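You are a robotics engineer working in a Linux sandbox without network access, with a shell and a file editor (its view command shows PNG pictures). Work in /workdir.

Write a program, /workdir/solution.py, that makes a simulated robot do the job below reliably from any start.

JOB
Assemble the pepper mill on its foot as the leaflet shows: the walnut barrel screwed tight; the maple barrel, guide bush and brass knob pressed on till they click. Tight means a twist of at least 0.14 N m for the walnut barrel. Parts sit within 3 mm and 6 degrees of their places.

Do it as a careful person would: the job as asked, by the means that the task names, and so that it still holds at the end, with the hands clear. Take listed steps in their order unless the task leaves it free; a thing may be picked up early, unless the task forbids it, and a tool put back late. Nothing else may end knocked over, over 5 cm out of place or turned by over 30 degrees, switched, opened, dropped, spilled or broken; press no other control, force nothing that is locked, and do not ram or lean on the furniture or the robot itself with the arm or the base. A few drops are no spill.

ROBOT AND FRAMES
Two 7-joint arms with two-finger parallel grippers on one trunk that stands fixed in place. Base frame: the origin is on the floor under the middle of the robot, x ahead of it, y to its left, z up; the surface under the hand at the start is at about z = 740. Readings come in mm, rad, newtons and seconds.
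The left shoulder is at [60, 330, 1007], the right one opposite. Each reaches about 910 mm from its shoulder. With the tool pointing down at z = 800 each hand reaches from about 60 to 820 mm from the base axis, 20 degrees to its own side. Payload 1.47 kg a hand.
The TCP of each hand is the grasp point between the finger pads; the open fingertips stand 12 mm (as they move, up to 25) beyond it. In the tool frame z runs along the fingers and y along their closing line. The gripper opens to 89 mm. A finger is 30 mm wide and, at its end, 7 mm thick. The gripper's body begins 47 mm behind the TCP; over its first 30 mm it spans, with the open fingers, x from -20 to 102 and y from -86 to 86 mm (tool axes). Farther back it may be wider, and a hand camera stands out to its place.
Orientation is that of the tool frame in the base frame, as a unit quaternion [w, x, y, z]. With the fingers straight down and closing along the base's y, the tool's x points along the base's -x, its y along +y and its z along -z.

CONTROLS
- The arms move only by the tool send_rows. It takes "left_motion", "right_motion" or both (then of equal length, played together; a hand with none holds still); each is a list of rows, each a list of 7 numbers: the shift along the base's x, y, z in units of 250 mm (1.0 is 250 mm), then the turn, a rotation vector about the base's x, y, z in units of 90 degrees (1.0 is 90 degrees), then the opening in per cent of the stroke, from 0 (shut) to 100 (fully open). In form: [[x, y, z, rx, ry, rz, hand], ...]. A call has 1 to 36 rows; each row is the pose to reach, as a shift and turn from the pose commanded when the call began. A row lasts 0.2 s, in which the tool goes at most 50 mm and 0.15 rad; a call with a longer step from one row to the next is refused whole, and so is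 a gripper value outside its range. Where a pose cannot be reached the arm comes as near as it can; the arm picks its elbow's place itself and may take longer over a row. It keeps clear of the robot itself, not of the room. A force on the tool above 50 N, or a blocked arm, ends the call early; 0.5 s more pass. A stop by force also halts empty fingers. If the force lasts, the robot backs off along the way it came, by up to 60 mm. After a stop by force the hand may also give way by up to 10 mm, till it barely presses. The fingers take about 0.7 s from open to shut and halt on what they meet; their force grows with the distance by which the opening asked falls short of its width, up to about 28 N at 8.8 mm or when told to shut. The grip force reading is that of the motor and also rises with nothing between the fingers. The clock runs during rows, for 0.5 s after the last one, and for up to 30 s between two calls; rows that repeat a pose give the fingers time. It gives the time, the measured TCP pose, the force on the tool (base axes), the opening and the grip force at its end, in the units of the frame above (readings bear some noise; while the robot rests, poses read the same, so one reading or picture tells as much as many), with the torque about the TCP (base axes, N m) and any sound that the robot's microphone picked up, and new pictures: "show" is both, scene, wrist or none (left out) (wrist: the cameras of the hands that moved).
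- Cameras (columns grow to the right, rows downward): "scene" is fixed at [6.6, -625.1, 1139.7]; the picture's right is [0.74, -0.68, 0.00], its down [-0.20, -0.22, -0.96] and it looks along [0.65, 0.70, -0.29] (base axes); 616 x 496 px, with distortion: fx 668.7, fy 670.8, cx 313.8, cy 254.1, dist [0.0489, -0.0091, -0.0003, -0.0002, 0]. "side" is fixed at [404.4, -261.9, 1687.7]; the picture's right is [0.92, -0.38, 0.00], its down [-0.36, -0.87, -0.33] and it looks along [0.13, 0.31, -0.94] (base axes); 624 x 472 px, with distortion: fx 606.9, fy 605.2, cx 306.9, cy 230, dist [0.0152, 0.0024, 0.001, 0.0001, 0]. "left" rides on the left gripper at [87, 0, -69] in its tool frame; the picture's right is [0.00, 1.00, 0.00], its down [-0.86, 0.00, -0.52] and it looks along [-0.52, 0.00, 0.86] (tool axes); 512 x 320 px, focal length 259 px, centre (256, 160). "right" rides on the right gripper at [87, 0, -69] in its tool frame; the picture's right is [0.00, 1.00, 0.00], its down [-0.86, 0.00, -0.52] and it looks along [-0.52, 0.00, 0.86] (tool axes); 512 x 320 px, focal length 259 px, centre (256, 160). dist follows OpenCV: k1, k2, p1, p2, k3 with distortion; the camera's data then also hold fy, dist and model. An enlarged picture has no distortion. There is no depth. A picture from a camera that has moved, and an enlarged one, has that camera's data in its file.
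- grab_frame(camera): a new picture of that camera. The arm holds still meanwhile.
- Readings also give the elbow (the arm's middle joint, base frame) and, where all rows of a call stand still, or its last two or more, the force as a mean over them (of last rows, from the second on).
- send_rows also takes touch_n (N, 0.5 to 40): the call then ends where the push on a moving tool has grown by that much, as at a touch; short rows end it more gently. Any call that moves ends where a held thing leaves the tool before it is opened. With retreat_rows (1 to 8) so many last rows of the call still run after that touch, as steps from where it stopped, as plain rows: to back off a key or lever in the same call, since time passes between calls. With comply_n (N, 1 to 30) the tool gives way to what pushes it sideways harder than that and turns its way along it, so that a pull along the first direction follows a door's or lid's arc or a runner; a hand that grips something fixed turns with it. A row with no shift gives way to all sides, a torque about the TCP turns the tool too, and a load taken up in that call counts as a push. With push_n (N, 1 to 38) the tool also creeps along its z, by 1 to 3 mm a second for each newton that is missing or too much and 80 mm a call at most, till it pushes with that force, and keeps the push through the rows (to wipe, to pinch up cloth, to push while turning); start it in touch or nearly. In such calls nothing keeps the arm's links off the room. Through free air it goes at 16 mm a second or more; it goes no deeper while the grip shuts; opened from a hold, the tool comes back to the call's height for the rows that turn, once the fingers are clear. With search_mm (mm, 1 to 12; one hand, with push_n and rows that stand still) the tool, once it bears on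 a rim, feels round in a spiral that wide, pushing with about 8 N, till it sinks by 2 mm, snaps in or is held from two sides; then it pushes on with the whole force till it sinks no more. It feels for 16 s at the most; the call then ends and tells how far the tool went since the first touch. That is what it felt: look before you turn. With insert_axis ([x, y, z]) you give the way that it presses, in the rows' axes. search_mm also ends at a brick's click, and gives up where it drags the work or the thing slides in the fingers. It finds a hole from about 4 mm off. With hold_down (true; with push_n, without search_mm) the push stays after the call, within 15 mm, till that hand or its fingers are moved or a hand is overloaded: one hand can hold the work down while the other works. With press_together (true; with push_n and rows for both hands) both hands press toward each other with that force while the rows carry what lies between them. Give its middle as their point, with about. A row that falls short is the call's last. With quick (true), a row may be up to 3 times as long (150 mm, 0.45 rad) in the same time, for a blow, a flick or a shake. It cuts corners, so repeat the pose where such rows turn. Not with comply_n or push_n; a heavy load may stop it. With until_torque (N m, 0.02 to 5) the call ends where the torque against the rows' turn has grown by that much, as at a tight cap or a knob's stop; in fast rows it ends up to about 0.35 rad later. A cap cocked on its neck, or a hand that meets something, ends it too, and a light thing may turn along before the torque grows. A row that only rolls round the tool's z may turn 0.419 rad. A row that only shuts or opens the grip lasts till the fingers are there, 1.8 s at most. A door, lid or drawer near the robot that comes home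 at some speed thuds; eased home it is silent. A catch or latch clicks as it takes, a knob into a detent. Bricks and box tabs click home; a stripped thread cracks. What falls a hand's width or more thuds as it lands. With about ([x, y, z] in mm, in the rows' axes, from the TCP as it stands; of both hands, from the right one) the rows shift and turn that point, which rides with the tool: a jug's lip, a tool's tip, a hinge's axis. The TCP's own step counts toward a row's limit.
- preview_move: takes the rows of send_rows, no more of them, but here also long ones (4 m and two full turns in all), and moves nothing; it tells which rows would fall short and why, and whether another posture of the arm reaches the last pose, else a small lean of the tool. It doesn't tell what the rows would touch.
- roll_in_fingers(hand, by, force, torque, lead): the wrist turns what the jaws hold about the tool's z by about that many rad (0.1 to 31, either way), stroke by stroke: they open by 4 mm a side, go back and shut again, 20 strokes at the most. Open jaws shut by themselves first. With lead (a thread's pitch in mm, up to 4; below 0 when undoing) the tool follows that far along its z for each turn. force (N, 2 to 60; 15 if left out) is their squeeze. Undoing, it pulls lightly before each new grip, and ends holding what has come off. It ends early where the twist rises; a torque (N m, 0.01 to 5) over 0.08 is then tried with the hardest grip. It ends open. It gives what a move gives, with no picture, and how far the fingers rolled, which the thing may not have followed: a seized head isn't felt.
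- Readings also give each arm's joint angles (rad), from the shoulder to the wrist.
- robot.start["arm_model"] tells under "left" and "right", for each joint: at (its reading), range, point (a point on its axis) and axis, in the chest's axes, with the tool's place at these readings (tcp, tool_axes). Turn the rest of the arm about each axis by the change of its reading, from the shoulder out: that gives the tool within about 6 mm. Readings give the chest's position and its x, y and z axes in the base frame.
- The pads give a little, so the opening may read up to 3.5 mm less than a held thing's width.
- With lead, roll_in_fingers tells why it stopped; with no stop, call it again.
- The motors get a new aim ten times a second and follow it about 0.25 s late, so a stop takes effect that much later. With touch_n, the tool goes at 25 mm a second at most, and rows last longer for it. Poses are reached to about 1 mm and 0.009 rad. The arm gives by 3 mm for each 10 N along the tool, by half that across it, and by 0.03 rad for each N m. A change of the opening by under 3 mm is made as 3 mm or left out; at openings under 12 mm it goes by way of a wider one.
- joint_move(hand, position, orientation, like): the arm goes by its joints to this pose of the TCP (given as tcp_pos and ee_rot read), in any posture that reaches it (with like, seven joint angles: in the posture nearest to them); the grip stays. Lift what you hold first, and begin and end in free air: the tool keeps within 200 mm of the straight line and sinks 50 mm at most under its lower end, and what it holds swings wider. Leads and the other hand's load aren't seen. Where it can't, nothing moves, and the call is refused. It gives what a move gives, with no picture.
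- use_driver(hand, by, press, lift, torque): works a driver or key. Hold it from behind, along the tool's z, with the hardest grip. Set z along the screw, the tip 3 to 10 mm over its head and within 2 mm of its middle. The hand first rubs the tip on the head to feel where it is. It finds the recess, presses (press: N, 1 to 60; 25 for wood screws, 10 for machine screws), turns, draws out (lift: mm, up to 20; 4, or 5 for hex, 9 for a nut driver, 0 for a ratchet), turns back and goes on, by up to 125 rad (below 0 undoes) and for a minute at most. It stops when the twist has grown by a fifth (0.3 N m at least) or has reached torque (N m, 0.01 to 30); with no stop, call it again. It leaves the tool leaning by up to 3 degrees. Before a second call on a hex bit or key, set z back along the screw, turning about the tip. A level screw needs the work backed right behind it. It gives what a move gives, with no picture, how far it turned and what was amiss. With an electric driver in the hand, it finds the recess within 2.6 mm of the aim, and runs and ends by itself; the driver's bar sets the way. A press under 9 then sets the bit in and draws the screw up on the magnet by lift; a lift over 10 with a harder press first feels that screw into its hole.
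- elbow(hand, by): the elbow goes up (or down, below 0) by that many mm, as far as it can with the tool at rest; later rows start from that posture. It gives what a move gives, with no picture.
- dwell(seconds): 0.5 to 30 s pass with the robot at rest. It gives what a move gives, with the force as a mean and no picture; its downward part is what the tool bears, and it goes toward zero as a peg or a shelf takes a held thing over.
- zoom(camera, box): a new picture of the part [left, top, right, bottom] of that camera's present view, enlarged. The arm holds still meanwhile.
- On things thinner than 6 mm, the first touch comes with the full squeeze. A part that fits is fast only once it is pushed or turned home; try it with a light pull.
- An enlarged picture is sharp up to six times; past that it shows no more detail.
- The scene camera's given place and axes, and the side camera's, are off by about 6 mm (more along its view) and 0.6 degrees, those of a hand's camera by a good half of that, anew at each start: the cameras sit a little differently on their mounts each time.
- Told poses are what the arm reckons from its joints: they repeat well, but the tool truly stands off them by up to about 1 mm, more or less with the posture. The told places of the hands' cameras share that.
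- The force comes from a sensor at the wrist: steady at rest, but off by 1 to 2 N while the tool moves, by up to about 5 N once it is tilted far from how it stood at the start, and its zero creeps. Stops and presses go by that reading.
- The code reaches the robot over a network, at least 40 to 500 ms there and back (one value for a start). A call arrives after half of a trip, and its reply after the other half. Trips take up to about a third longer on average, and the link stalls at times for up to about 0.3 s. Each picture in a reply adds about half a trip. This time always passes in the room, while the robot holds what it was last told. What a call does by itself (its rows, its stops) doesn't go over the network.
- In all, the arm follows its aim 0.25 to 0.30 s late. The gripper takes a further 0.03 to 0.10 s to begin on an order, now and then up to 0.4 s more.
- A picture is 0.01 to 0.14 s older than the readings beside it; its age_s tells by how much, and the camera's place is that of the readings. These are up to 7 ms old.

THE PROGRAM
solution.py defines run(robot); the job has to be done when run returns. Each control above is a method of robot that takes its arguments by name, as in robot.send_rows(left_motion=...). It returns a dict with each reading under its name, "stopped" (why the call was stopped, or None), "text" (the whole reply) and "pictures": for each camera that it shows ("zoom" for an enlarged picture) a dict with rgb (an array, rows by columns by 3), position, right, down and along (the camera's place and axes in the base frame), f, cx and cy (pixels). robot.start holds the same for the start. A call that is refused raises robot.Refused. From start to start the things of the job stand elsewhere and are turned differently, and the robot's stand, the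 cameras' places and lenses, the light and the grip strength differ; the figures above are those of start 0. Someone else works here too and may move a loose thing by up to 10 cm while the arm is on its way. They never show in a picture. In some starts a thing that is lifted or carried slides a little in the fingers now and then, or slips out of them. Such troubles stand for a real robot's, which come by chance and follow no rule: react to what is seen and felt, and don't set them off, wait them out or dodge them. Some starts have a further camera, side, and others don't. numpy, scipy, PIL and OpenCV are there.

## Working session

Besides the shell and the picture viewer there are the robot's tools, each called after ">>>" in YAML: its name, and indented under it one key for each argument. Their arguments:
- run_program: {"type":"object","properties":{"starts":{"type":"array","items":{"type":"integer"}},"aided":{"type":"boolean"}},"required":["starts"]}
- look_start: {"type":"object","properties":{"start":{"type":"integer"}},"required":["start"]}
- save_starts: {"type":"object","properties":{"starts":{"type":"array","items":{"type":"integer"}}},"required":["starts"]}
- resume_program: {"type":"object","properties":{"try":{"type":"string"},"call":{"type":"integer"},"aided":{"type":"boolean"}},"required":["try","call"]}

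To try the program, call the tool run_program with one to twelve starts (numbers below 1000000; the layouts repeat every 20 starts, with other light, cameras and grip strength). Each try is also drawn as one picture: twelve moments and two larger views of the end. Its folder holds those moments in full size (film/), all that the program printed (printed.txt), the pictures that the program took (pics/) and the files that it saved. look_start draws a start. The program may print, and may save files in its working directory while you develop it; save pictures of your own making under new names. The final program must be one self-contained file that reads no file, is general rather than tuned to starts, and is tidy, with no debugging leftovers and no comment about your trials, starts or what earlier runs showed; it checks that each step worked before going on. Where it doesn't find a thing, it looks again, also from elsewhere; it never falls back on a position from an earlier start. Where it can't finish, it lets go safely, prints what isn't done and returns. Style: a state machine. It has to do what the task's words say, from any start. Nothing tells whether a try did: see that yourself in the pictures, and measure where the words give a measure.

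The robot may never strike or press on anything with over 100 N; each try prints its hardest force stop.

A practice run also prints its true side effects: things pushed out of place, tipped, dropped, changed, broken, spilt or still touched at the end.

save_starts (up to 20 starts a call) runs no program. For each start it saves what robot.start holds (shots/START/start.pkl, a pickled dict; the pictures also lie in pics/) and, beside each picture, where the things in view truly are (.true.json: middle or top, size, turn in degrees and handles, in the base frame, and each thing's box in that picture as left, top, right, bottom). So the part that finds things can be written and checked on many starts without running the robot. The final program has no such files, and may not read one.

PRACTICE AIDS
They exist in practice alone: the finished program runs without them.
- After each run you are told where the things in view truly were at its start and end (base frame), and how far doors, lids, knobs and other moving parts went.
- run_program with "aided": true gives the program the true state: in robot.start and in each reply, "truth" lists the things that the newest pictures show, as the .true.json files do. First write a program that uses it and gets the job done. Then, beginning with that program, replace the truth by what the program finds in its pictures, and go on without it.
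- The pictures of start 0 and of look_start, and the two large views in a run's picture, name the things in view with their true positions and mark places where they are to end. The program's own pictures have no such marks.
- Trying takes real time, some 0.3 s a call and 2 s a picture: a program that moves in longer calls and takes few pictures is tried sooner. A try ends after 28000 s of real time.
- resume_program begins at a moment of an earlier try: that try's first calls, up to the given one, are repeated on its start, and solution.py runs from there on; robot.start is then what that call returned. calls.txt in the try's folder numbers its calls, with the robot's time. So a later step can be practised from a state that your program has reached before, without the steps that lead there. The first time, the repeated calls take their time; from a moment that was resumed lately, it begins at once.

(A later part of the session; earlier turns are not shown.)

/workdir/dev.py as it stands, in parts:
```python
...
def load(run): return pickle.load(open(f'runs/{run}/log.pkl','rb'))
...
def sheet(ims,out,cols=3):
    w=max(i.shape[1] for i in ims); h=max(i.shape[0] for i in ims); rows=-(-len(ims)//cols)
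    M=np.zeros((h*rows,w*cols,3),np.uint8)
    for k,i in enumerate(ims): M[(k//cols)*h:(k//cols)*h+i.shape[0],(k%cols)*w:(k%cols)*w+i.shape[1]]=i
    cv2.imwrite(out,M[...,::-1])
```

```bash
cd /workdir && cat e3lib.py && cat kin0.py && cat e8.py && ls runs && ls shots/1 shots/1/pics && cat shots/1/pics/*scene.true.json | head -120
```

```text
TILT=35
UP=np.array([0,0,1.])
def azim(h,P,off=45):
    s=1 if h=='left' else -1
    return np.degrees(np.arctan2(P[1]-330*s,P[0]-60))+s*off
def base(b,n):
    t=[t for k,t in b.truth.items() if n in k][0]
    return np.array(t['centre'][:2]+[t['foot_top_z'][0]],float)
def pick(b,h,n,w,hc,fwd,lift=950,tilt=TILT):
    b.grab('scene')
    for k in range(3):
        P=base(b,n); az=azim(h,P); R=att(az,tilt); f=np.array([np.cos(np.radians(az)),np.sin(np.radians(az)),0])
        T=P+hc*UP-fwd*f-R@[15,0,tipz(w)]
        if k==0:
            b.move(h,np.r_[b.pos(h)[:2],max(b.pos(h)[2],960)])
            b.move(h,np.r_[(T-40*f)[:2],960],R,g=pct(w+20))
        b.goto(h,T+60*UP-40*f,R); b.grab(h,n+' pre')
        if np.linalg.norm(base(b,n)-P)<2: break
    b.look(h,P+10*UP,35,n+' pre')
    b.goto(h,T+6*UP,R,step=15); b.goto(h,T,R,step=3); b.rep(h,n+' at')
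    b.move(h,g=0,hold=2); b.rep(h,n+' shut')
    loc=b.R(h).T@(P-b.pos(h)); print('   loc',loc)
    b.move(h,b.pos(h)+30*UP,step=8); b.look(h,b.pos(h)+R@loc+5*UP,35,n+' held'); tr(b,n)
    b.move(h,np.r_[b.pos(h)[:2],lift+(b.pos(h)[2]-30-P[2])])
    return loc
def over(b,h,loc,P,tilt=TILT,**kw):
    R=att(azim(h,P),tilt); b.goto(h,P-R@loc,R,**kw); return R
def down(b,h,dz,n=3,step=5,tag=''):
    b.move(h,b.pos(h)-dz*UP,touch_n=n,step=step); b.rep(h,tag+' down')
def release(b,h,w):
    b.move(h,g=pct(w+12),hold=2); b.rep(h,'open')
    f=b.R(h)[:,2].copy(); f[2]=0; f/=np.linalg.norm(f)
    b.move(h,b.pos(h)-45*f+25*UP,step=15)
    b.move(h,np.r_[b.pos(h)[:2],960])
def park(b,h):
    s=1 if h=='left' else -1
    b.move(h,[400,260*s,1000],att(25*s,TILT))
def thread(b,h,n,w,hc,fwd,zfin,touch=3):
    loc=pick(b,h,n,w,hc,fwd)
    tr(b,'foot','shaft',n)
    F=base(b,'foot'); top=[t for k,t in b.truth.items() if 'shaft' in k][0]['foot_top_z'][1]
    R=over(b,h,loc,np.r_[F[:2],950])
    over(b,h,loc,np.r_[F[:2],top+4]); b.look(h,np.r_[F[:2],top+4],35,n+' over'); b.look('scene',np.r_[F[:2],top],40,n); tr(b,n,'shaft')
    down(b,h,top+4-zfin,touch,tag=n); print('   bottom at',b.pos(h)+R@loc); b.look('scene',np.r_[F[:2],zfin],70,n); tr(b,n,'shaft','foot')
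    return loc
def turn(b,h,loc,deg,dz=0,n=10,**kw):
    rows=[[0,0,dz*i/n/250,0,0,deg*i/n/90,b.grip[h]] for i in range(1,n+1)]
    return b.upd(b.r.send_rows(**{h+'_motion':rows},about=[float(v) for v in b.R(h)@loc],**kw))
def trs(b,*names):
    b.grab('scene'); print('   T:',' | '.join('%s %s y%d t%d %s'%(n,t['centre'][:2],t['yaw'],t['tilt'],t['foot_top_z']) for n in names for k,t in b.truth.items() if n in k))
def quat(R):
    x,y,z,w=Rot.from_matrix(R).as_quat(); return [float(w),float(x),float(y),float(z)]
ST=pickle.load(open('/workdir/shots/1/start.pkl','rb')) if False else None
def jmove(b,h,P,R,seed):
    r=b.upd(b.r.joint_move(hand=h,position=[float(v) for v in P],orientation=quat(R),like=seed)); b.rep(h,'jm'); joints(b,h)
def grippose(P,az,tilt,w,hc,fwd):
    R=att(az,tilt); f=np.array([np.cos(np.radians(az)),np.sin(np.radians(az)),0])
    return P+hc*UP-fwd*f-R@[15,0,tipz(w)],R,f
class Kin:
    def __init__(s,start,h):
        m=start['arm_model'][h]; s.h=h
        s.q0=np.array(m['at']); s.lim=np.array(m['range']); C=np.array(start['chest axes']).T; o=np.array(start['chest position'])
        s.pt=np.array(m['point'])@C.T+o; s.ax=np.array(m['axis'])@C.T; s.ax/=np.linalg.norm(s.ax,axis=1)[:,None]
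        s.tcp=C@m['tcp']+o; s.Rt=C@np.array(m['tool_axes']).T
    def fk(s,q):
        R=np.eye(3); t=np.zeros(3); P=[];A=[]
        Rs=Rot.from_rotvec(s.ax*(q-s.q0)[:,None]).as_matrix()
        for i in range(7):
            P.append(R@s.pt[i]+t); A.append(R@s.ax[i])
            t=t+R@(s.pt[i]-Rs[i]@s.pt[i]); R=R@Rs[i]
        return R@s.tcp+t,R@s.Rt,np.array(P),np.array(A)
    def ik(s,p,R,q,it=60,up=0.0):
        q=np.array(q,float)
        for k in range(it):
            t,Rq,P,A=s.fk(q)
            e=np.r_[(p-t)/300,Rot.from_matrix(R@Rq.T).as_rotvec()]
            J=np.vstack([np.cross(A,t-P).T/300,A.T])
            Ji=J.T@np.linalg.inv(J@J.T+1e-3*np.eye(6))
            dq=Ji@e
            if up and k<it-15:
                g=np.r_[np.cross(A[:3],P[3]-P[:3])[:,2]/300,np.zeros(4)]
                dq+=up*(g-Ji@(J@g))
            dq*=min(1,0.3/max(np.abs(dq).max(),1e-9)); q+=dq
            if np.linalg.norm(e)<1e-4 and not up: break
        return q,np.linalg.norm(e)
DIM={'foot':(57,24),'shaft':(22,20),'coil':(12,14),'burr':(32,23),'seat':(28,8),'band':(47,8),'head':(55,34),'collar':(26,8),'walnut':(55,69),'maple':(53,42),'bush':(32,16),'knob':(20,19)}
def run(robot):
    b=B(robot); b.camera('scene')
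    try:
        for h,s in(('left',1),('right',-1)):
            b.goto(h,[400,5+130*s,900],att(10*s,0))
            for g in (100,60,30,10):
                b.move(h,g=g,hold=2); b.grab(h,'finger')
                w=g*0.888
                for sg in(-1,1):
                    u=256+sg*259*(w/2+4)/115
                    b.zoom(h,[np.clip(u-96,0,320),195,np.clip(u-96,0,320)+192,315],'fingerz')
            b.move(h,g=100); park(b,h)
        for h,names in(('left',['coil','burr','seat','knob','shaft','maple']),('right',['band','bush','collar','head','walnut','foot'])):
            for n in names:
                b.grab('scene'); P=base(b,n); w,H=DIM[n]; az=azim(h,P)
                T,R,f=grippose(P,az,35,w,H+8,10)
                if n=='shaft': T,R,f=grippose(P,az,35,w,40,50)
                b.move(h,np.r_[b.pos(h)[:2],960]); b.move(h,np.r_[(T-30*f)[:2],960],R)
                for d in (T-40*f+70*UP,T):
                    b.goto(h,d,R); b.look(h,P+H/2*UP,max(w*0.4,H*0.6)+6,n)
                if n=='shaft':
                    b.goto(h,T+100*UP,R); b.look(h,P+150*UP,15,'tip')
                b.move(h,T-40*f+70*UP)
            b.move(h,np.r_[b.pos(h)[:2],960]); park(b,h)
    finally: b.save()
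002_start0
003_start3
004_start1
005_start1
006_start1
007_start1
008_start1
009_start1
010_start1
011_start1
shots/1:
pics
start.pkl

shots/1/pics:
000_left.json
000_left.png
000_left.true.json
000_right.json
000_right.png
000_right.true.json
000_scene.json
000_scene.png
000_scene.true.json
000_side.json
000_side.png
000_side.true.json
{"time_s": 0.0, "things": [{"name": "mill foot", "centre": [560.0, 5.0, 766.0], "size": [57.0, 57.0, 24.0], "yaw": -90.0, "tilt": 0, "foot_top_z": [754.0, 778.0], "box": [319, 319, 358, 351]}, {"name": "grinder shaft", "centre": [610.0, 100.0, 830.0], "size": [22.0, 22.0, 167.0], "yaw": -90.0, "tilt": 0, "foot_top_z": [747.0, 914.0], "box": [348, 217, 361, 314]}, {"name": "coil spring", "centre": [435.0, 95.0, 761.0], "size": [12.0, 12.0, 14.0], "yaw": -90.0, "tilt": 0, "foot_top_z": [754.0, 768.0], "box": [244, 313, 252, 323]}, {"name": "ring burr", "centre": [435.0, 185.0, 765.0], "size": [32.0, 32.0, 23.0], "yaw": -90.0, "tilt": 0, "foot_top_z": [754.0, 777.0], "box": [233, 283, 252, 302]}, {"name": "blue spring seat", "centre": [525.0, 105.0, 758.0], "size": [28.0, 27.0, 8.0], "yaw": -90.0, "tilt": 0, "foot_top_z": [754.0, 762.0], "box": [294, 306, 311, 318]}, {"name": "purple band", "centre": [435.0, -95.0, 758.0], "size": [47.0, 47.0, 8.0], "yaw": -90.0, "tilt": 0, "foot_top_z": [754.0, 762.0], "box": [245, 374, 282, 399]}, {"name": "domed mill head", "centre": [540.0, -190.0, 771.0], "size": [55.0, 55.0, 34.0], "yaw": -90.0, "tilt": 0, "foot_top_z": [754.0, 788.0], "box": [339, 391, 386, 436]}, {"name": "steel collar", "centre": [515.0, -100.0, 758.0], "size": [26.0, 25.0, 8.0], "yaw": -90.0, "tilt": 0, "foot_top_z": [754.0, 762.0], "box": [315, 374, 335, 390]}, {"name": "walnut barrel", "centre": [605.0, -100.0, 788.0], "size": [55.0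, 55.0, 69.0], "yaw": -90.0, "tilt": 0, "foot_top_z": [754.0, 823.0], "box": [370, 325, 412, 386]}, {"name": "maple barrel", "centre": [605.0, 190.0, 775.0], "size": [53.0, 53.0, 42.0], "yaw": -90.0, "tilt": 0, "foot_top_z": [754.0, 796.0], "box": [324, 262, 354, 295]}, {"name": "guide bush", "centre": [435.0, -185.0, 762.0], "size": [32.0, 32.0, 16.0], "yaw": -90.0, "tilt": 0, "foot_top_z": [754.0, 770.0], "box": [259, 412, 287, 439]}, {"name": "brass knob", "centre": [515.0, 190.0, 763.0], "size": [20.0, 20.0, 19.0], "yaw": -90.0, "tilt": 0, "foot_top_z": [754.0, 773.0], "box": [283, 283, 294, 296]}, {"name": "assembly board", "centre": [520.0, 5.0, 747.0], "size": [480.0, 270.0, 14.0], "yaw": -90.0, "tilt": 0, "foot_top_z": [740.0, 754.0], "box": [212, 276, 470, 479]}, {"name": "yellow cloth", "centre": [545.0, 460.0, 762.0], "corners": [[605.0, 360.0, 748.0], [608.0, 547.0, 741.0], [483.0, 538.0, 760.0], [439.0, 419.0, 744.0]], "top_z": 818.0, "own_corners": [[488.0, 520.0, 741.0], [439.0, 419.0, 744.0], [624.0, 459.0, 741.0], [588.0, 572.0, 741.0]], "lies_open": 0.24, "box": [234, 208, 321, 262]}, {"name": "leaflet", "centre": [844.0, -21.0, 873.0], "size": [420.0, 193.0, 265.0], "yaw": -84.0, "tilt": 0, "foot_top_z": [740.0, 1005.0], "box": [406, 140, 630, 437]}]}
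```

View /workdir/start0/pics/000_scene.png

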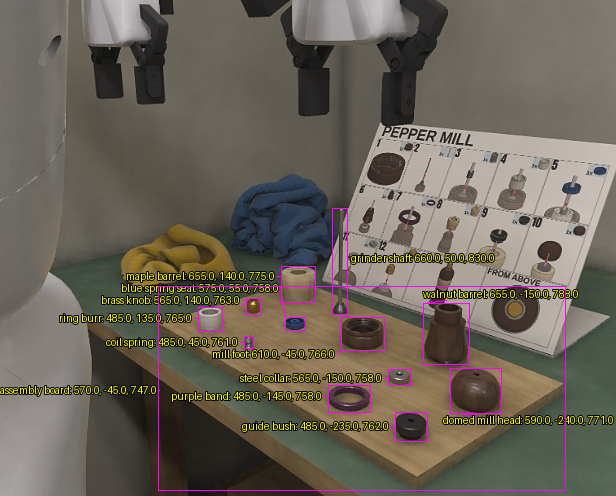

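```bash
cd /workdir && python3 - <<'E'
from dev import *
L=load('011_start1')
for i,p in enumerate(L): print(i,p['cam'],p['tag'],p['rgb'].shape,round(p['f']),p['cx'],p['cy'],[k for k in p if k not in('rgb','state','truth','cam','tag')] if i<3 else '')
ims=[p['rgb'] for p in L if p['tag'] in('coil','burr','seat','knob','shaft','maple','tip')]
sheet(ims,'tmp/a.png',3)
ims=[p['rgb'] for p in L if p['tag'] in('band','bush','collar','head','walnut','foot')]
sheet(ims,'tmp/b.png',3)
E
```

```text
0 left finger (320, 512, 3) 259 256.0 160.0 ['position', 'right', 'down', 'along', 'f', 'cx', 'cy', 'age_s']
1 left fingerz (320, 512, 3) 690 549.3 -93.3 ['position', 'right', 'down', 'along', 'f', 'cx', 'cy', 'age_s']
2 left fingerz (320, 512, 3) 690 -34.7 -93.3 ['position', 'right', 'down', 'along', 'f', 'cx', 'cy', 'age_s']
3 left finger (320, 512, 3) 259 256.0 160.0 
4 left fingerz (320, 512, 3) 690 442.7 -93.3 
5 left fingerz (320, 512, 3) 690 72.0 -93.3 
6 left finger (320, 512, 3) 259 256.0 160.0 
7 left fingerz (320, 512, 3) 690 362.7 -93.3 
8 left fingerz (320, 512, 3) 690 152.0 -93.3 
9 left finger (320, 512, 3) 259 256.0 160.0 
10 left fingerz (320, 512, 3) 690 309.3 -93.3 
11 left fingerz (320, 512, 3) 690 205.3 -93.3 
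12 right finger (320, 512, 3) 259 256.0 160.0 
13 right fingerz (320, 512, 3) 690 549.3 -93.3 
14 right fingerz (320, 512, 3) 690 -34.7 -93.3 
15 right finger (320, 512, 3) 259 256.0 160.0 
16 right fingerz (320, 512, 3) 690 442.7 -93.3 
17 right fingerz (320, 512, 3) 690 72.0 -93.3 
18 right finger (320, 512, 3) 259 256.0 160.0 
19 right fingerz (320, 512, 3) 690 362.7 -93.3 
20 right fingerz (320, 512, 3) 690 152.0 -93.3 
21 right finger (320, 512, 3) 259 256.0 160.0 
22 right fingerz (320, 512, 3) 690 309.3 -93.3 
23 right fingerz (320, 512, 3) 690 205.3 -93.3 
24 scene  (496, 616, 3) 604 313.8 254.1 
25 left coil (320, 512, 3) 1559 259.0 518.4 
26 left coil (320, 512, 3) 1473 256.0 125.9 
27 scene  (496, 616, 3) 604 313.8 254.1 
28 left burr (320, 512, 3) 1559 265.0 554.5 
29 left burr (320, 512, 3) 1090 253.9 176.8 
30 scene  (496, 616, 3) 604 313.8 254.1 
31 left seat (320, 512, 3) 1534 261.9 491.9 
32 left seat (320, 512, 3) 1236 263.2 119.4 
33 scene  (496, 616, 3) 604 313.8 254.1 
34 left knob (320, 512, 3) 1534 256.0 527.4 
35 left knob (320, 512, 3) 1218 260.7 160.0 
36 scene  (496, 616, 3) 604 313.8 254.1 
37 left shaft (320, 512, 3) 1559 253.0 440.1 
38 left shaft (320, 512, 3) 1541 256.0 121.3 
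39 left tip (320, 512, 3) 1534 261.9 -237.0 
40 scene  (496, 616, 3) 604 313.8 254.1 
41 left maple (320, 512, 3) 1028 254.0 449.7 
42 left maple (320, 512, 3) 701 257.4 203.3 
43 scene  (496, 616, 3) 604 313.8 254.1 
44 right band (320, 512, 3) 1262 258.4 430.6 
45 right band (320, 512, 3) 844 254.4 111.1 
46 scene  (496, 616, 3) 604 313.8 254.1 
47 right bush (320, 512, 3) 1541 267.9 514.2 
48 right bush (320, 512, 3) 1135 260.4 144.7 
49 scene  (496, 616, 3) 604 313.8 254.1 
50 right collar (320, 512, 3) 1559 253.0 500.3 
51 right collar (320, 512, 3) 1287 268.4 115.3 
52 scene  (496, 616, 3) 604 313.8 254.1 
53 right head (320, 512, 3) 1133 262.6 464.1 
54 right head (320, 512, 3) 771 259.0 191.3 
55 scene  (496, 616, 3) 604 313.8 254.1 
56 right walnut (320, 512, 3) 694 257.3 391.9 
57 right walnut (320, 512, 3) 478 258.8 231.2 
58 scene  (496, 616, 3) 604 313.8 254.1 
59 right foot (320, 512, 3) 1090 258.1 429.5 
60 right foot (320, 512, 3) 732 254.6 164.2 
```

View /workdir/tmp/a.png

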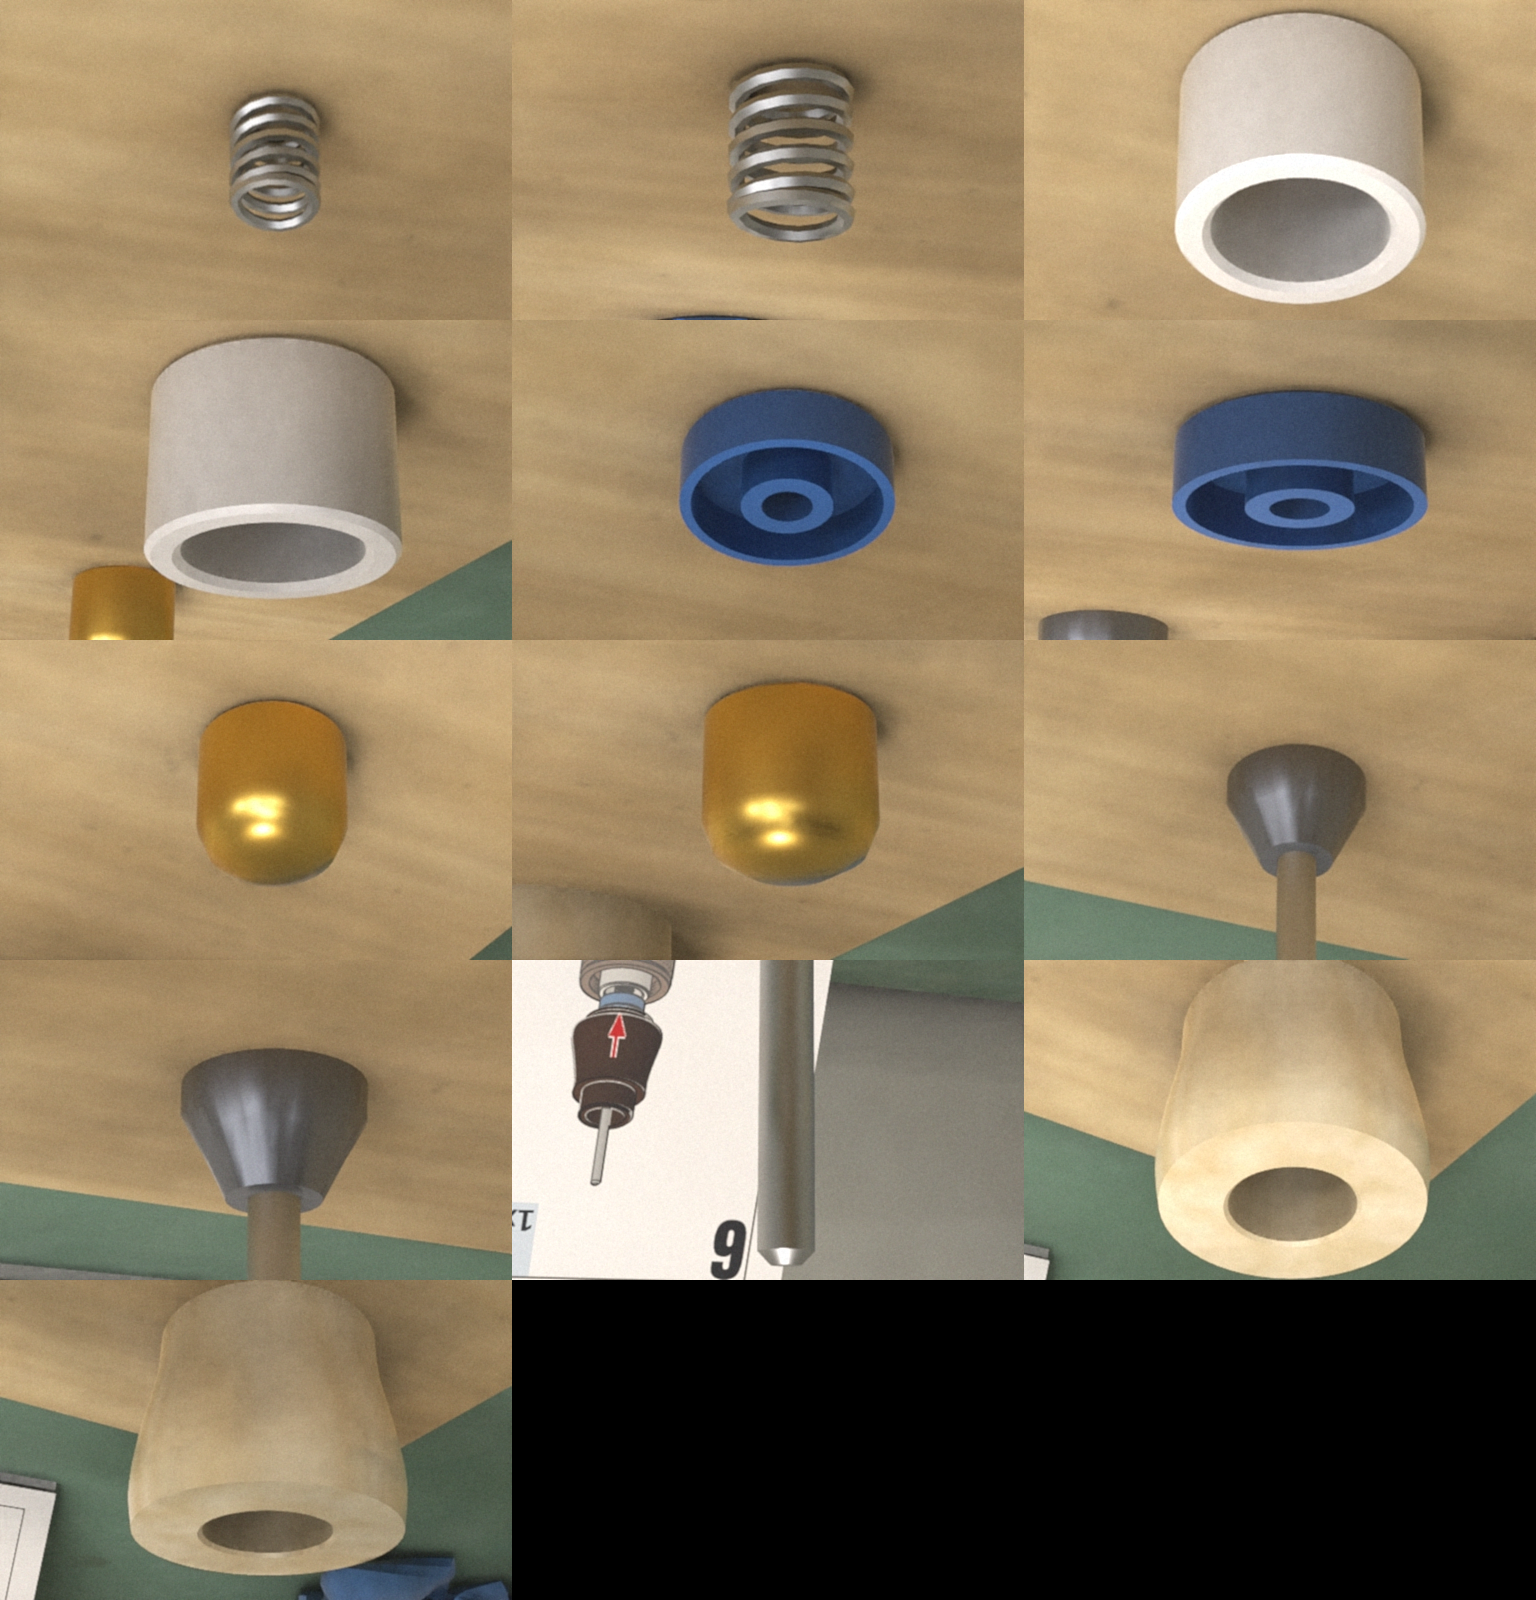

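View /workdir/tmp/b.png

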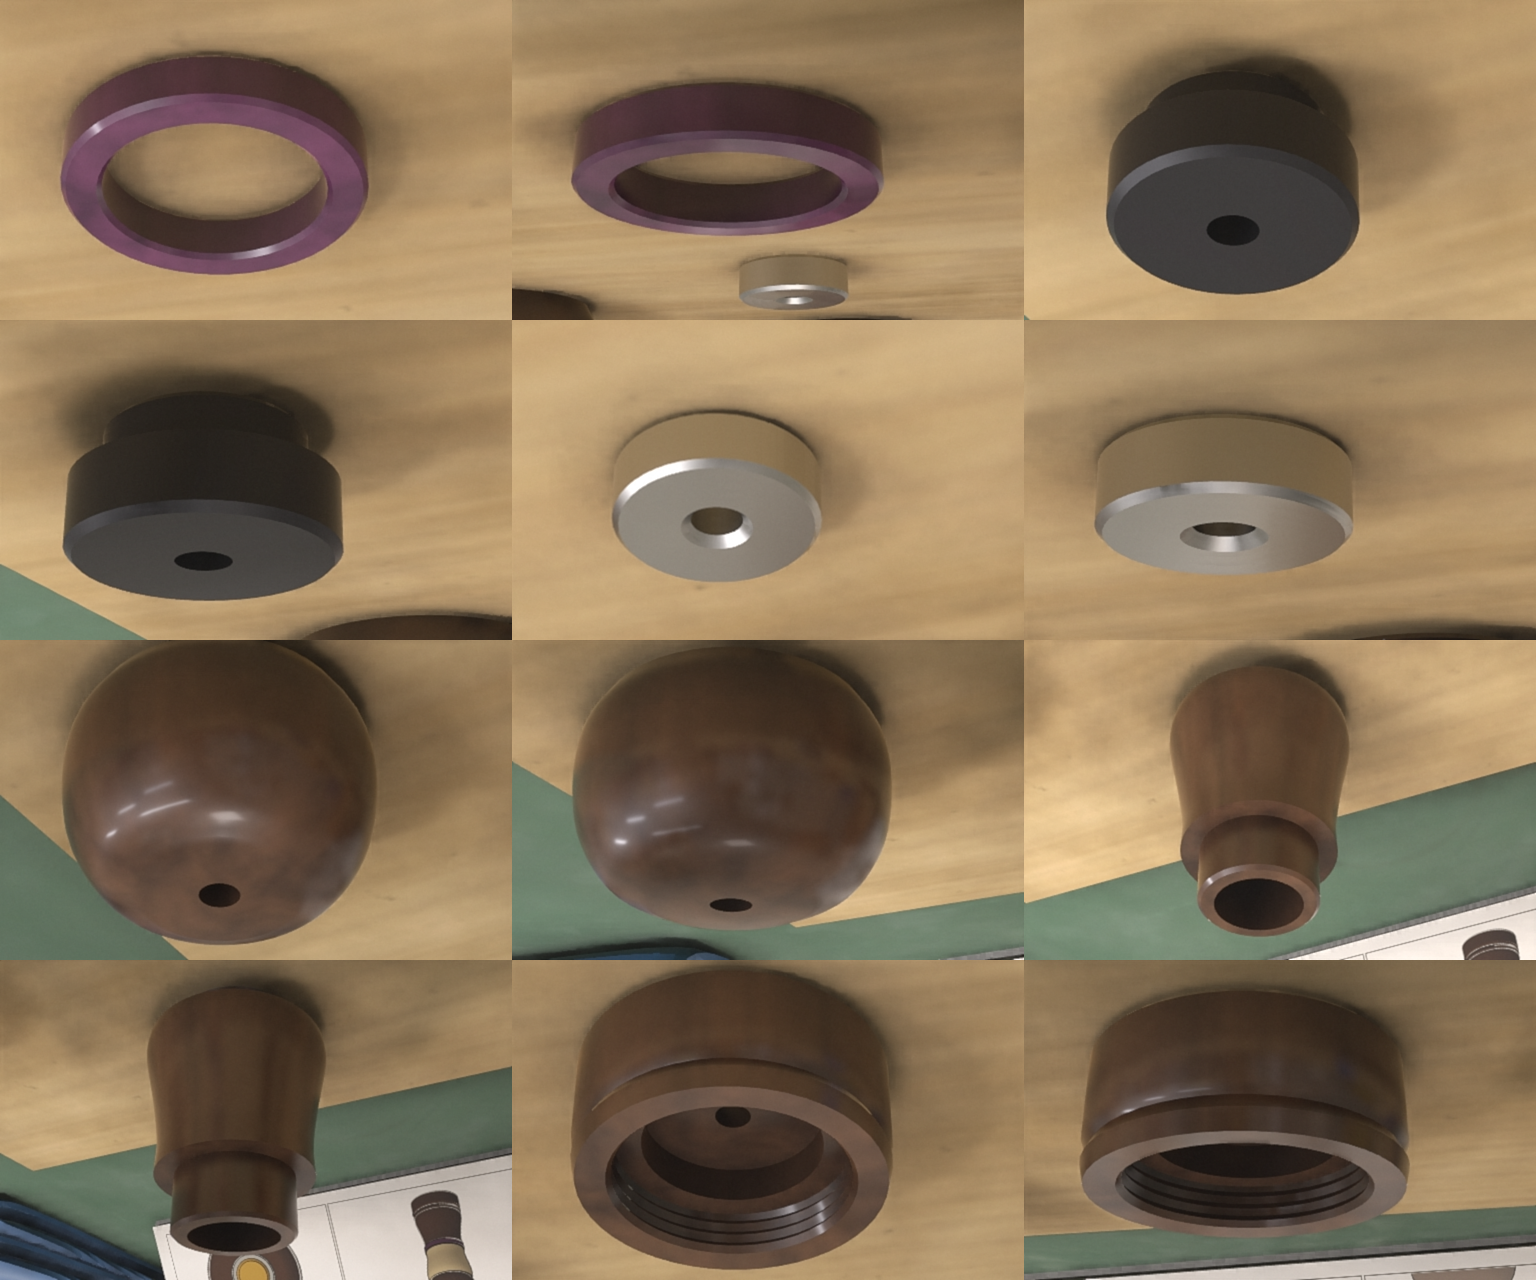

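```bash
cd /workdir && python3 - <<'E'
from dev import *
L=load('011_start1')
g=lambda im:(255*(im/255.)**0.55).astype(np.uint8)
sheet([g(p['rgb']) for p in L[:12]],'tmp/a.png',3)
for p in L[:24:3]: print(p['state'][p['cam']+'_opening'])
import json,glob,collections
D=collections.defaultdict(set)
for f in glob.glob('shots/*/pics/*scene.true.json'):
    for t in json.load(open(f))['things']:
        if 'size' in t: D[t['name']].add(tuple(t['size']))
for k,v in D.items(): print(k,v)
E
```

```text
88.8
52.9
26.9
8.1
88.8
52.9
26.9
8.1
mill foot {(57.0, 57.0, 24.0)}
grinder shaft {(22.0, 22.0, 167.0)}
coil spring {(12.0, 12.0, 14.0)}
ring burr {(32.0, 32.0, 23.0)}
blue spring seat {(28.0, 27.0, 8.0)}
purple band {(47.0, 47.0, 8.0)}
domed mill head {(55.0, 55.0, 34.0)}
steel collar {(26.0, 25.0, 8.0)}
walnut barrel {(55.0, 55.0, 69.0)}
maple barrel {(53.0, 53.0, 42.0)}
guide bush {(32.0, 32.0, 16.0)}
brass knob {(20.0, 20.0, 19.0)}
assembly board {(480.0, 270.0, 14.0)}
leaflet {(420.0, 193.0, 265.0)}
```

View /workdir/tmp/a.png

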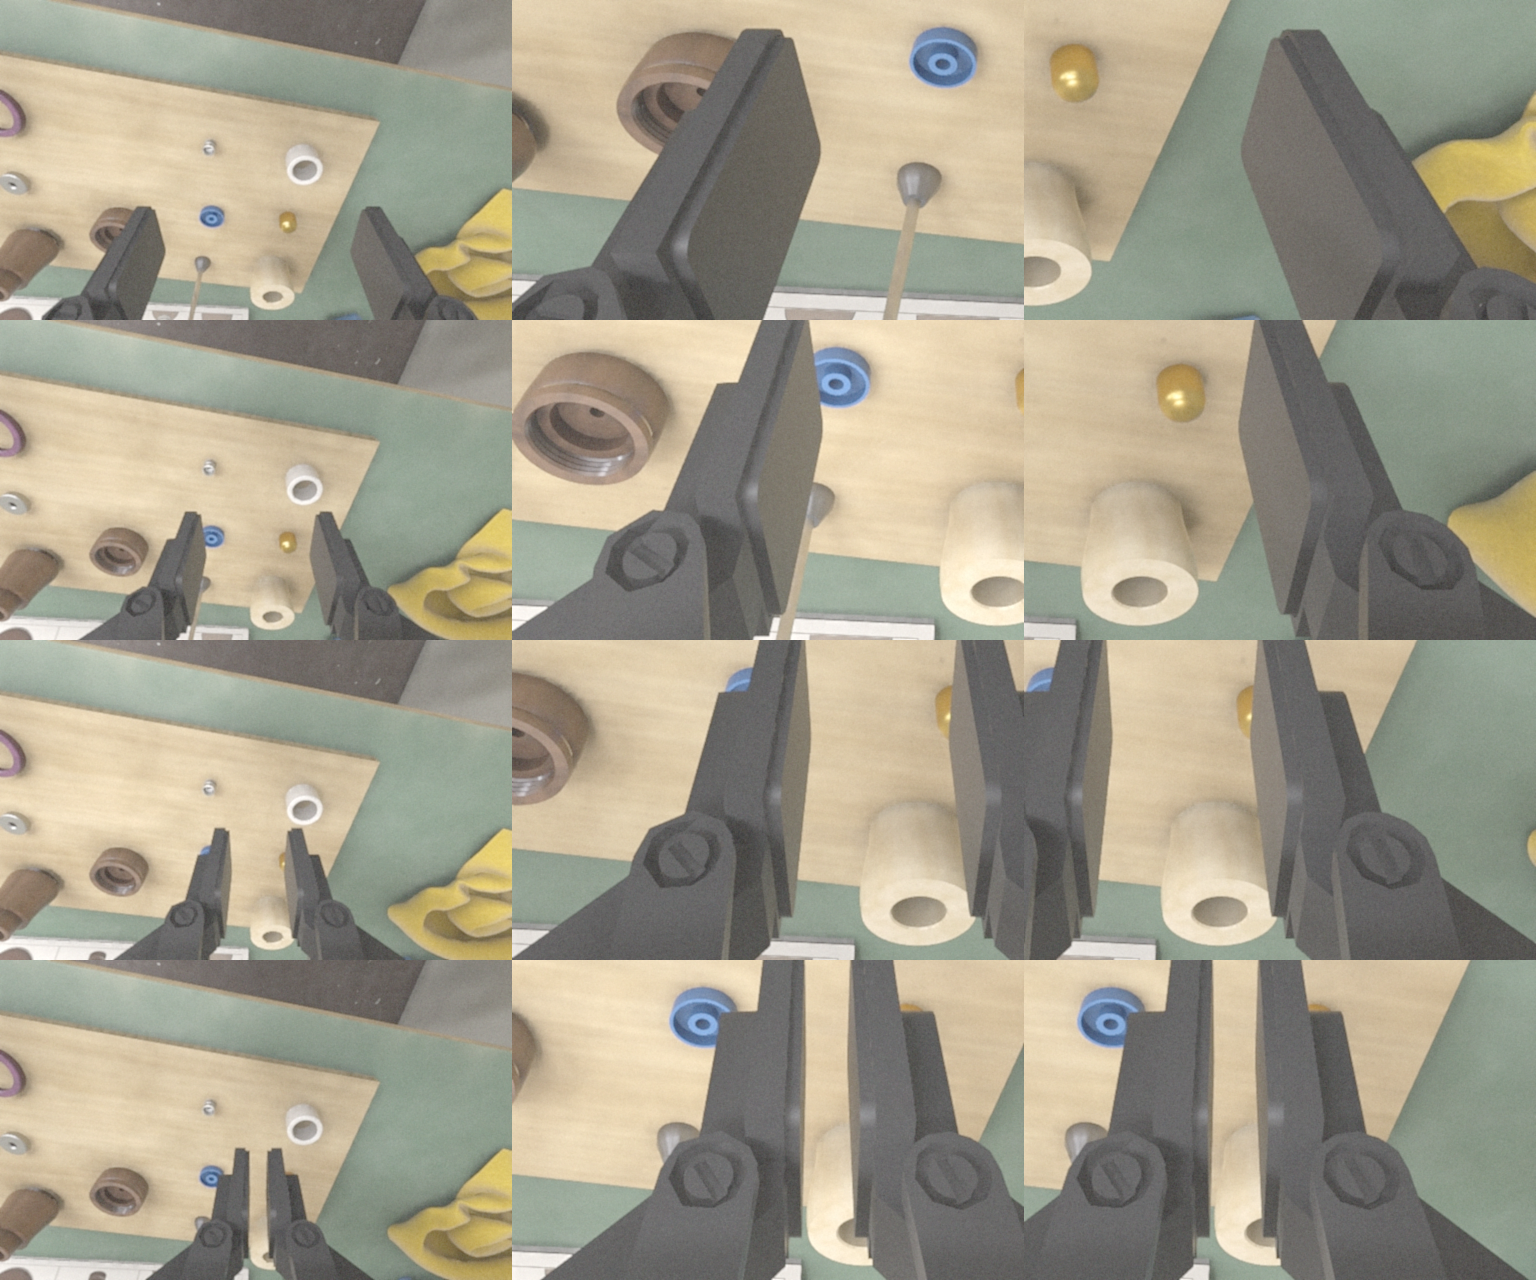

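```bash
mkdir -p /workdir/src && cd /workdir
python3 - <<'E'
from dev import *
L=load('011_start1')
p=L[26]
np.set_printoptions(precision=6)
print(p['position'],p['right'],p['down'],p['along'],p['f'],p['cx'],p['cy'],p['age_s'],type(p['position']))
print(p['state'])
E
cat > src/c_vision.py <<'E'


# ---------------------------------------------------------------- geometry and edge fitting

def unit(v):
    return v / np.linalg.norm(v, axis=-1, keepdims=True)


def turn_by(rotvec):
    return Rotation.from_rotvec(rotvec).as_matrix()


def lean(pose):
    """Rotation of a pose (x, y, z, lean about x, lean about y)."""
    return turn_by([pose[3], pose[4], 0.0])


def pose_of(point, axis=UP):
    swing = np.cross(UP, axis)
    swing *= np.arctan2(np.linalg.norm(swing), axis[2]) / max(np.linalg.norm(swing), 1e-9)
    return np.r_[point, swing[:2]]


class Shape:
    """A turned body, given by closed (radius, height) outlines that run up their outer side."""

    def __init__(self, *loops):
        self.loops = [np.array(loop, float) for loop in loops]
        self.a = np.vstack(self.loops)
        self.b = np.vstack([np.roll(loop, -1, 0) for loop in self.loops])
        before = np.vstack([np.roll(loop, 1, 0) for loop in self.loops])
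        self.normal = unit((self.b - self.a) @ [[0, -1], [1, 0]])
        self.normal_before = unit((self.a - before) @ [[0, -1], [1, 0]])
        self.crease = (self.normal * self.normal_before).sum(1) < np.cos(np.radians(28))
        self.radius, self.top = self.a.max(0)
        self.bottom = self.a[:, 1].min()

    def hides(self, points, eye):
        """Which of the points the body hides from the eye (all in its own frame)."""
        way = unit(eye - points)
        nr, nz = self.normal.T
        rest = (self.normal * self.a).sum(1) - nz * points[:, 2:]
        qa = nr ** 2 * (way[:, :2] ** 2).sum(1)[:, None] - (nz * way[:, 2:]) ** 2 + 1e-12
        qb = nr ** 2 * (points[:, :2] * way[:, :2]).sum(1)[:, None] + rest * nz * way[:, 2:]
        qc = nr ** 2 * (points[:, :2] ** 2).sum(1)[:, None] - rest ** 2
        root = np.sqrt(np.maximum(qb ** 2 - qa * qc, 0))
        side = self.b - self.a
        hidden = np.zeros(len(points), bool)
        for t in ((root - qb) / qa, (-root - qb) / qa):
            dr = np.hypot(points[:, :1] + t * way[:, :1], points[:, 1:2] + t * way[:, 1:2]) - self.a[:, 0]
            dz = points[:, 2:] + t * way[:, 2:] - self.a[:, 1]
            along = (dr * side[:, 0] + dz * side[:, 1]) / (side ** 2).sum(1)
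            hidden |= ((t > 0.1) & (abs(dr * nr + dz * nz) < 1e-3) & (along >= 0) & (along <= 1)).any(1)
        return hidden

    def edges(self, eye, step):
        """Points and tangents of the silhouettes and creases that the eye sees."""
        reach, bearing = np.hypot(eye[0], eye[1]), np.arctan2(eye[1], eye[0])
        rows = []
        for a, b, n, m, crease in zip(self.a, self.b, self.normal, self.normal_before, self.crease):
            count = int(2 * np.pi * a[0] / step)
            phi = (np.arange(count) + 0.5) * 2 * np.pi / max(count, 1)
            front = [k[0] * (reach * np.cos(phi) - a[0]) + k[1] * (eye[2] - a[1]) > 0 for k in (n, m)]
            phi = phi[(front[0] != front[1]) | (crease & front[0])]
            rows.append(np.c_[phi, np.tile([*a, *unit(n + m), 0, 0, 1], (len(phi), 1))])
            if abs(n[0]) > 0.01 and max(a[0], b[0]) > 0:
                cos = (n[0] * a[0] - n[1] * (eye[2] - a[1])) / (n[0] * reach)
                count = int(np.linalg.norm(b - a) / step + 0.5)
                if abs(cos) < 1 and count:
                    line = a + (np.arange(count)[:, None] + 0.5) / count * (b - a)
                    for phi in (np.arccos(cos), -np.arccos(cos)):
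                        rows.append(np.c_[np.full(count, phi), line, np.tile([*n, *unit(b - a), 0], (count, 1))])
        phi, r, z, nr, nz, tr, tz, tphi = np.vstack(rows).T
        c, s = np.cos(phi + bearing), np.sin(phi + bearing)
        points = np.c_[r * c, r * s, z]
        tangents = np.c_[tr * c - tphi * s, tr * s + tphi * c, tz]
        seen = ~self.hides(points + 0.04 * np.c_[nr * c, nr * s, nz], eye)
        return points[seen], tangents[seen]


class View:
    """A picture, its camera's place, and a test for what stands in the camera's way."""

    def __init__(self, image, eye, axes, focal, centre, blocked=None):
        self.image, self.eye, self.axes, self.focal, self.centre = image, eye, axes, focal, np.array(centre)
        self.blocked = blocked or (lambda points: np.zeros(len(points), bool))
        self.size = np.array(image.shape[1::-1])
        self.smooth = cv2.GaussianBlur(image, (0, 0), 0.9)
        self.gx, self.gy = (cv2.Sobel(self.smooth, cv2.CV_32F, *d, ksize=1, scale=0.5) for d in ((1, 0), (0, 1)))
        self.faint = max(1.6 * float(np.median(np.linalg.norm(np.dstack([self.gx, self.gy]), axis=2))), 0.008)
        self._half = self._maps = None

    def halved(self, times):
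        if times == 0:
            return self
        if self._half is None:
            image = cv2.resize(self.image, None, fx=0.5, fy=0.5, interpolation=cv2.INTER_AREA)
            self._half = View(image, self.eye, self.axes, self.focal / 2, (self.centre - 0.5) / 2, self.blocked)
        return self._half.halved(times - 1)

    def project(self, points):
        d = (points - self.eye) @ self.axes.T
        return self.focal * d[..., :2] / d[..., 2:] + self.centre

    def ray(self, pixels):
        d = (np.asarray(pixels, float) - self.centre) / self.focal
        return d @ self.axes[:2] + self.axes[2]

    def on_level(self, pixels, z):
        ray = self.ray(pixels)
        return self.eye + ray * (z - self.eye[2]) / ray[..., 2:]

    def mm_per_pixel(self, point):
        return max((point - self.eye) @ self.axes[2], 20.0) / self.focal

    def inside(self, pixels, margin=3):
        return ((pixels > margin) & (pixels < self.size - 1 - margin)).all(-1)

    def sample(self, pixels):
        pixels = pixels.astype(np.float32)
        return cv2.remap(self.smooth, pixels[..., 0], pixels[..., 1], cv2.INTER_LINEAR, borderMode=cv2.BORDER_REPLICATE)

    def trace(self, points, tangents):
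        """Pixels and normals of edge points, their drawn length, and how they move with the points."""
        pixels = self.project(points)
        depth = (points - self.eye) @ self.axes[2]
        slope = (self.focal * self.axes[:2] - (pixels - self.centre)[:, :, None] * self.axes[2]) / depth[:, None, None]
        drawn = np.einsum('nij,nj->ni', slope, tangents)
        length = np.linalg.norm(drawn, axis=1) + 1e-9
        normals = drawn[:, ::-1] * [1, -1] / length[:, None]
        return pixels, normals, length * depth / self.focal, np.einsum('ni,nij->nj', normals, slope)

    def nearest_edges(self, pixels, normals, reach):
        """Offset of the likeliest edge along each normal, and its strength from 0 to 1."""
        k = np.arange(-reach - 2, reach + 3.0)
        line = pixels[:, None] + k[:, None] * normals[:, None]
        sideways = (normals[:, ::-1] * [1, -1])[:, None]
        colour = sum(self.sample(line + j * sideways) for j in (-1.5, 0, 1.5)) / 3
        rise = np.linalg.norm(colour[:, 2:] - colour[:, :-2], axis=2) / 2
        left, mid, right = rise[:, :-2], rise[:, 1:-1], rise[:, 2:]
        strength = mid ** 2 / (mid ** 2 + self.faint ** 2) * ((mid >= left) & (mid > right))
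        offset = k[2:-2] + 0.5 * (right - left) / np.maximum(2 * mid - left - right, 1e-6)
        best = np.arange(len(pixels)), (strength * mid ** 0.25 * np.exp(-(k[2:-2] / reach) ** 2)).argmax(1)
        return np.clip(offset[best], -reach, reach), strength[best]

    def shift_scores(self, pixels, normals, weights, reach):
        """How well the edge points match, for each whole shift of up to reach pixels."""
        if self._maps is None:
            self._maps = []
            for angle in np.arange(12) * np.pi / 12:
                c, s = np.cos(angle), np.sin(angle)
                across = np.linalg.norm(c * self.gx + s * self.gy, axis=2)
                rise = np.maximum(across - 1.5 * np.linalg.norm(c * self.gy - s * self.gx, axis=2), 0)
                self._maps.append((rise / (rise + 1.5 * self.faint)).astype(np.float32))
        total = np.zeros((2 * reach + 1, 2 * reach + 1), np.float32)
        bins = np.rint(np.arctan2(normals[:, 1], normals[:, 0]) * 12 / np.pi).astype(int) % 12
        for (u, v), k, weight in zip(np.rint(pixels).astype(int) - reach, bins, weights):
            part = self._maps[k][max(v, 0):max(v + 2 * reach + 1, 0), max(u, 0):max(u + 2 * reach + 1, 0)]
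            total[max(-v, 0):max(-v, 0) + part.shape[0], max(-u, 0):max(-u, 0) + part.shape[1]] += weight * part
        return total / max(weights.sum(), 1e-9)


def visible_edges(shape, pose, view, spacing=4.0):
    turn = lean(pose)
    points, tangents = shape.edges((view.eye - pose[:3]) @ turn, spacing * view.mm_per_pixel(pose[:3]))
    points, tangents = points @ turn.T + pose[:3], tangents @ turn.T
    free = ~view.blocked(points)
    return points[free], tangents[free]


def matched(view, points, tangents, reach):
    """Edge points in the picture with their offsets, robust weights, slopes and the share that matches."""
    pixels, normals, length, slope = view.trace(points, tangents)
    keep = view.inside(pixels)
    if keep.sum() < 6:
        return points[:0], np.zeros(0), np.zeros(0), slope[:0], 0.0
    offset, strength = view.nearest_edges(pixels[keep], normals[keep], reach)
    weight = length[keep] * strength * np.maximum(1 - (offset / (reach + 0.3)) ** 2, 0) ** 2
    share = weight.sum() / length[keep].sum()
    return points[keep], offset, weight * 120 / max(length[keep].sum(), 30), slope[keep], share


def refine(shape, views, pose, mean, sigma, reaches):
    """Pull a pose onto the edges in the views. Gives the pose and the share of matching edges."""
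    pose, share = np.array(pose, float), 0.0
    for reach in reaches:
        normal, pull, shares = np.diag(sigma ** -2.0), (mean - pose) / sigma ** 2, []
        for view in views:
            points, offset, weight, slope, share = matched(view, *visible_edges(shape, pose, view), reach)
            jacobian = np.c_[slope, np.cross(points - pose[:3], slope)[:, :2]]
            normal += jacobian.T @ (weight[:, None] * jacobian)
            pull += jacobian.T @ (weight * offset)
            shares.append(share)
        pose += np.linalg.solve(normal, pull)
        share = min(shares)
    return pose, share


def peaks(scores, count):
    rows, columns = np.nonzero(scores == cv2.dilate(scores, np.ones((5, 5), np.uint8)))
    order = np.argsort(-scores[rows, columns])[:count]
    return np.c_[columns[order], rows[order]]


def locate(shape, view, mean, sigma):
    """Search a view for a shape near a pose. Gives the best pose and its share of matching edges."""
    sigma = np.array(sigma, float)
    middle = mean[:3] + lean(mean)[:, 2] * (shape.top + shape.bottom) / 2
    width = max(2 * shape.radius, 14) / view.mm_per_pixel(middle)
    top = int(np.clip(np.log2(width / 44), 0, 2))
    coarse = view.halved(top)
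    pixels, normals, length, _ = coarse.trace(*visible_edges(shape, mean, coarse, 2.0))
    reach = int(min(3 * sigma[:3].max() / coarse.mm_per_pixel(middle), 60)) + 2
    grid = np.stack(np.meshgrid(*[np.arange(-reach, reach + 1)] * 2), -1)
    rays = unit(coarse.ray(coarse.project(middle) + grid))
    depth = (rays * (middle - view.eye) / sigma[:3] ** 2).sum(-1) / (rays ** 2 / sigma[:3] ** 2).sum(-1)
    shifts = view.eye + rays * depth[..., None] - middle
    scores = coarse.shift_scores(pixels, normals, length, reach) - 0.006 * ((shifts / sigma[:3]) ** 2).sum(-1)
    best, best_share, best_score = np.array(mean, float), 0.0, -np.inf
    for u, v in peaks(scores.astype(np.float32), 4):
        pose = mean + np.r_[shifts[v, u], 0, 0]
        for level in range(top, -1, -1):
            pose, share = refine(shape, [view.halved(level)], pose, mean, sigma, (3, 3, 2, 2) if level == top else (3, 2, 2))
        score = share - 0.006 * (((pose - mean) / sigma) ** 2).sum()
        if score > best_score:
            best, best_share, best_score = pose, share, score
    return best, best_share
E
cat > src/a_head.py <<'E'
"""Assembles the pepper mill on its foot, in the order of the leaflet."""

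import cv2
import numpy as np
from scipy.spatial.transform import Rotation

UP = np.array([0.0, 0.0, 1.0])
E
```

```text
[314.6  68.8 813.1] [-0.217   0.9762 -0.0057] [0.3973 0.0938 0.9129] [ 0.8917  0.1958 -0.4082] 1472.8 256.0 125.9 0.037 <class 'numpy.ndarray'>
{'left_tcp_pos': [423.3, 92.5, 804.4], 'left_ee_rot': [0.298, -0.105, 0.948, 0.03], 'left_wrist_force': [-0.6, 0.3, 0.1], 'left_ft_torque': [-0.03, -0.07, -0.03], 'left_opening': 88.3, 'left_grip_force': 0.1, 'left_joint angles': [0.892, 0.103, -0.216, 2.536, -1.372, 0.449, -0.981], 'left_elbow': [120.0, 274.0, 1293.0], 'right_tcp_pos': [399.8, -260.5, 1000.0], 'right_ee_rot': [0.292, 0.208, 0.931, -0.064], 'right_wrist_force': [0.1, -0.4, -0.7], 'right_ft_torque': [0.03, -0.05, 0.04], 'right_opening': 88.8, 'right_grip_force': 0.1, 'right_joint angles': [0.408, -0.773, 0.016, 2.758, -0.607, 0.829, -1.939], 'right_elbow': [-94.1, -395.0, 1253.0], 'left_mean force': [-0.34, 0.23, 0.13], 'right_mean force': [0.06, 0.14, 0.02]}
```

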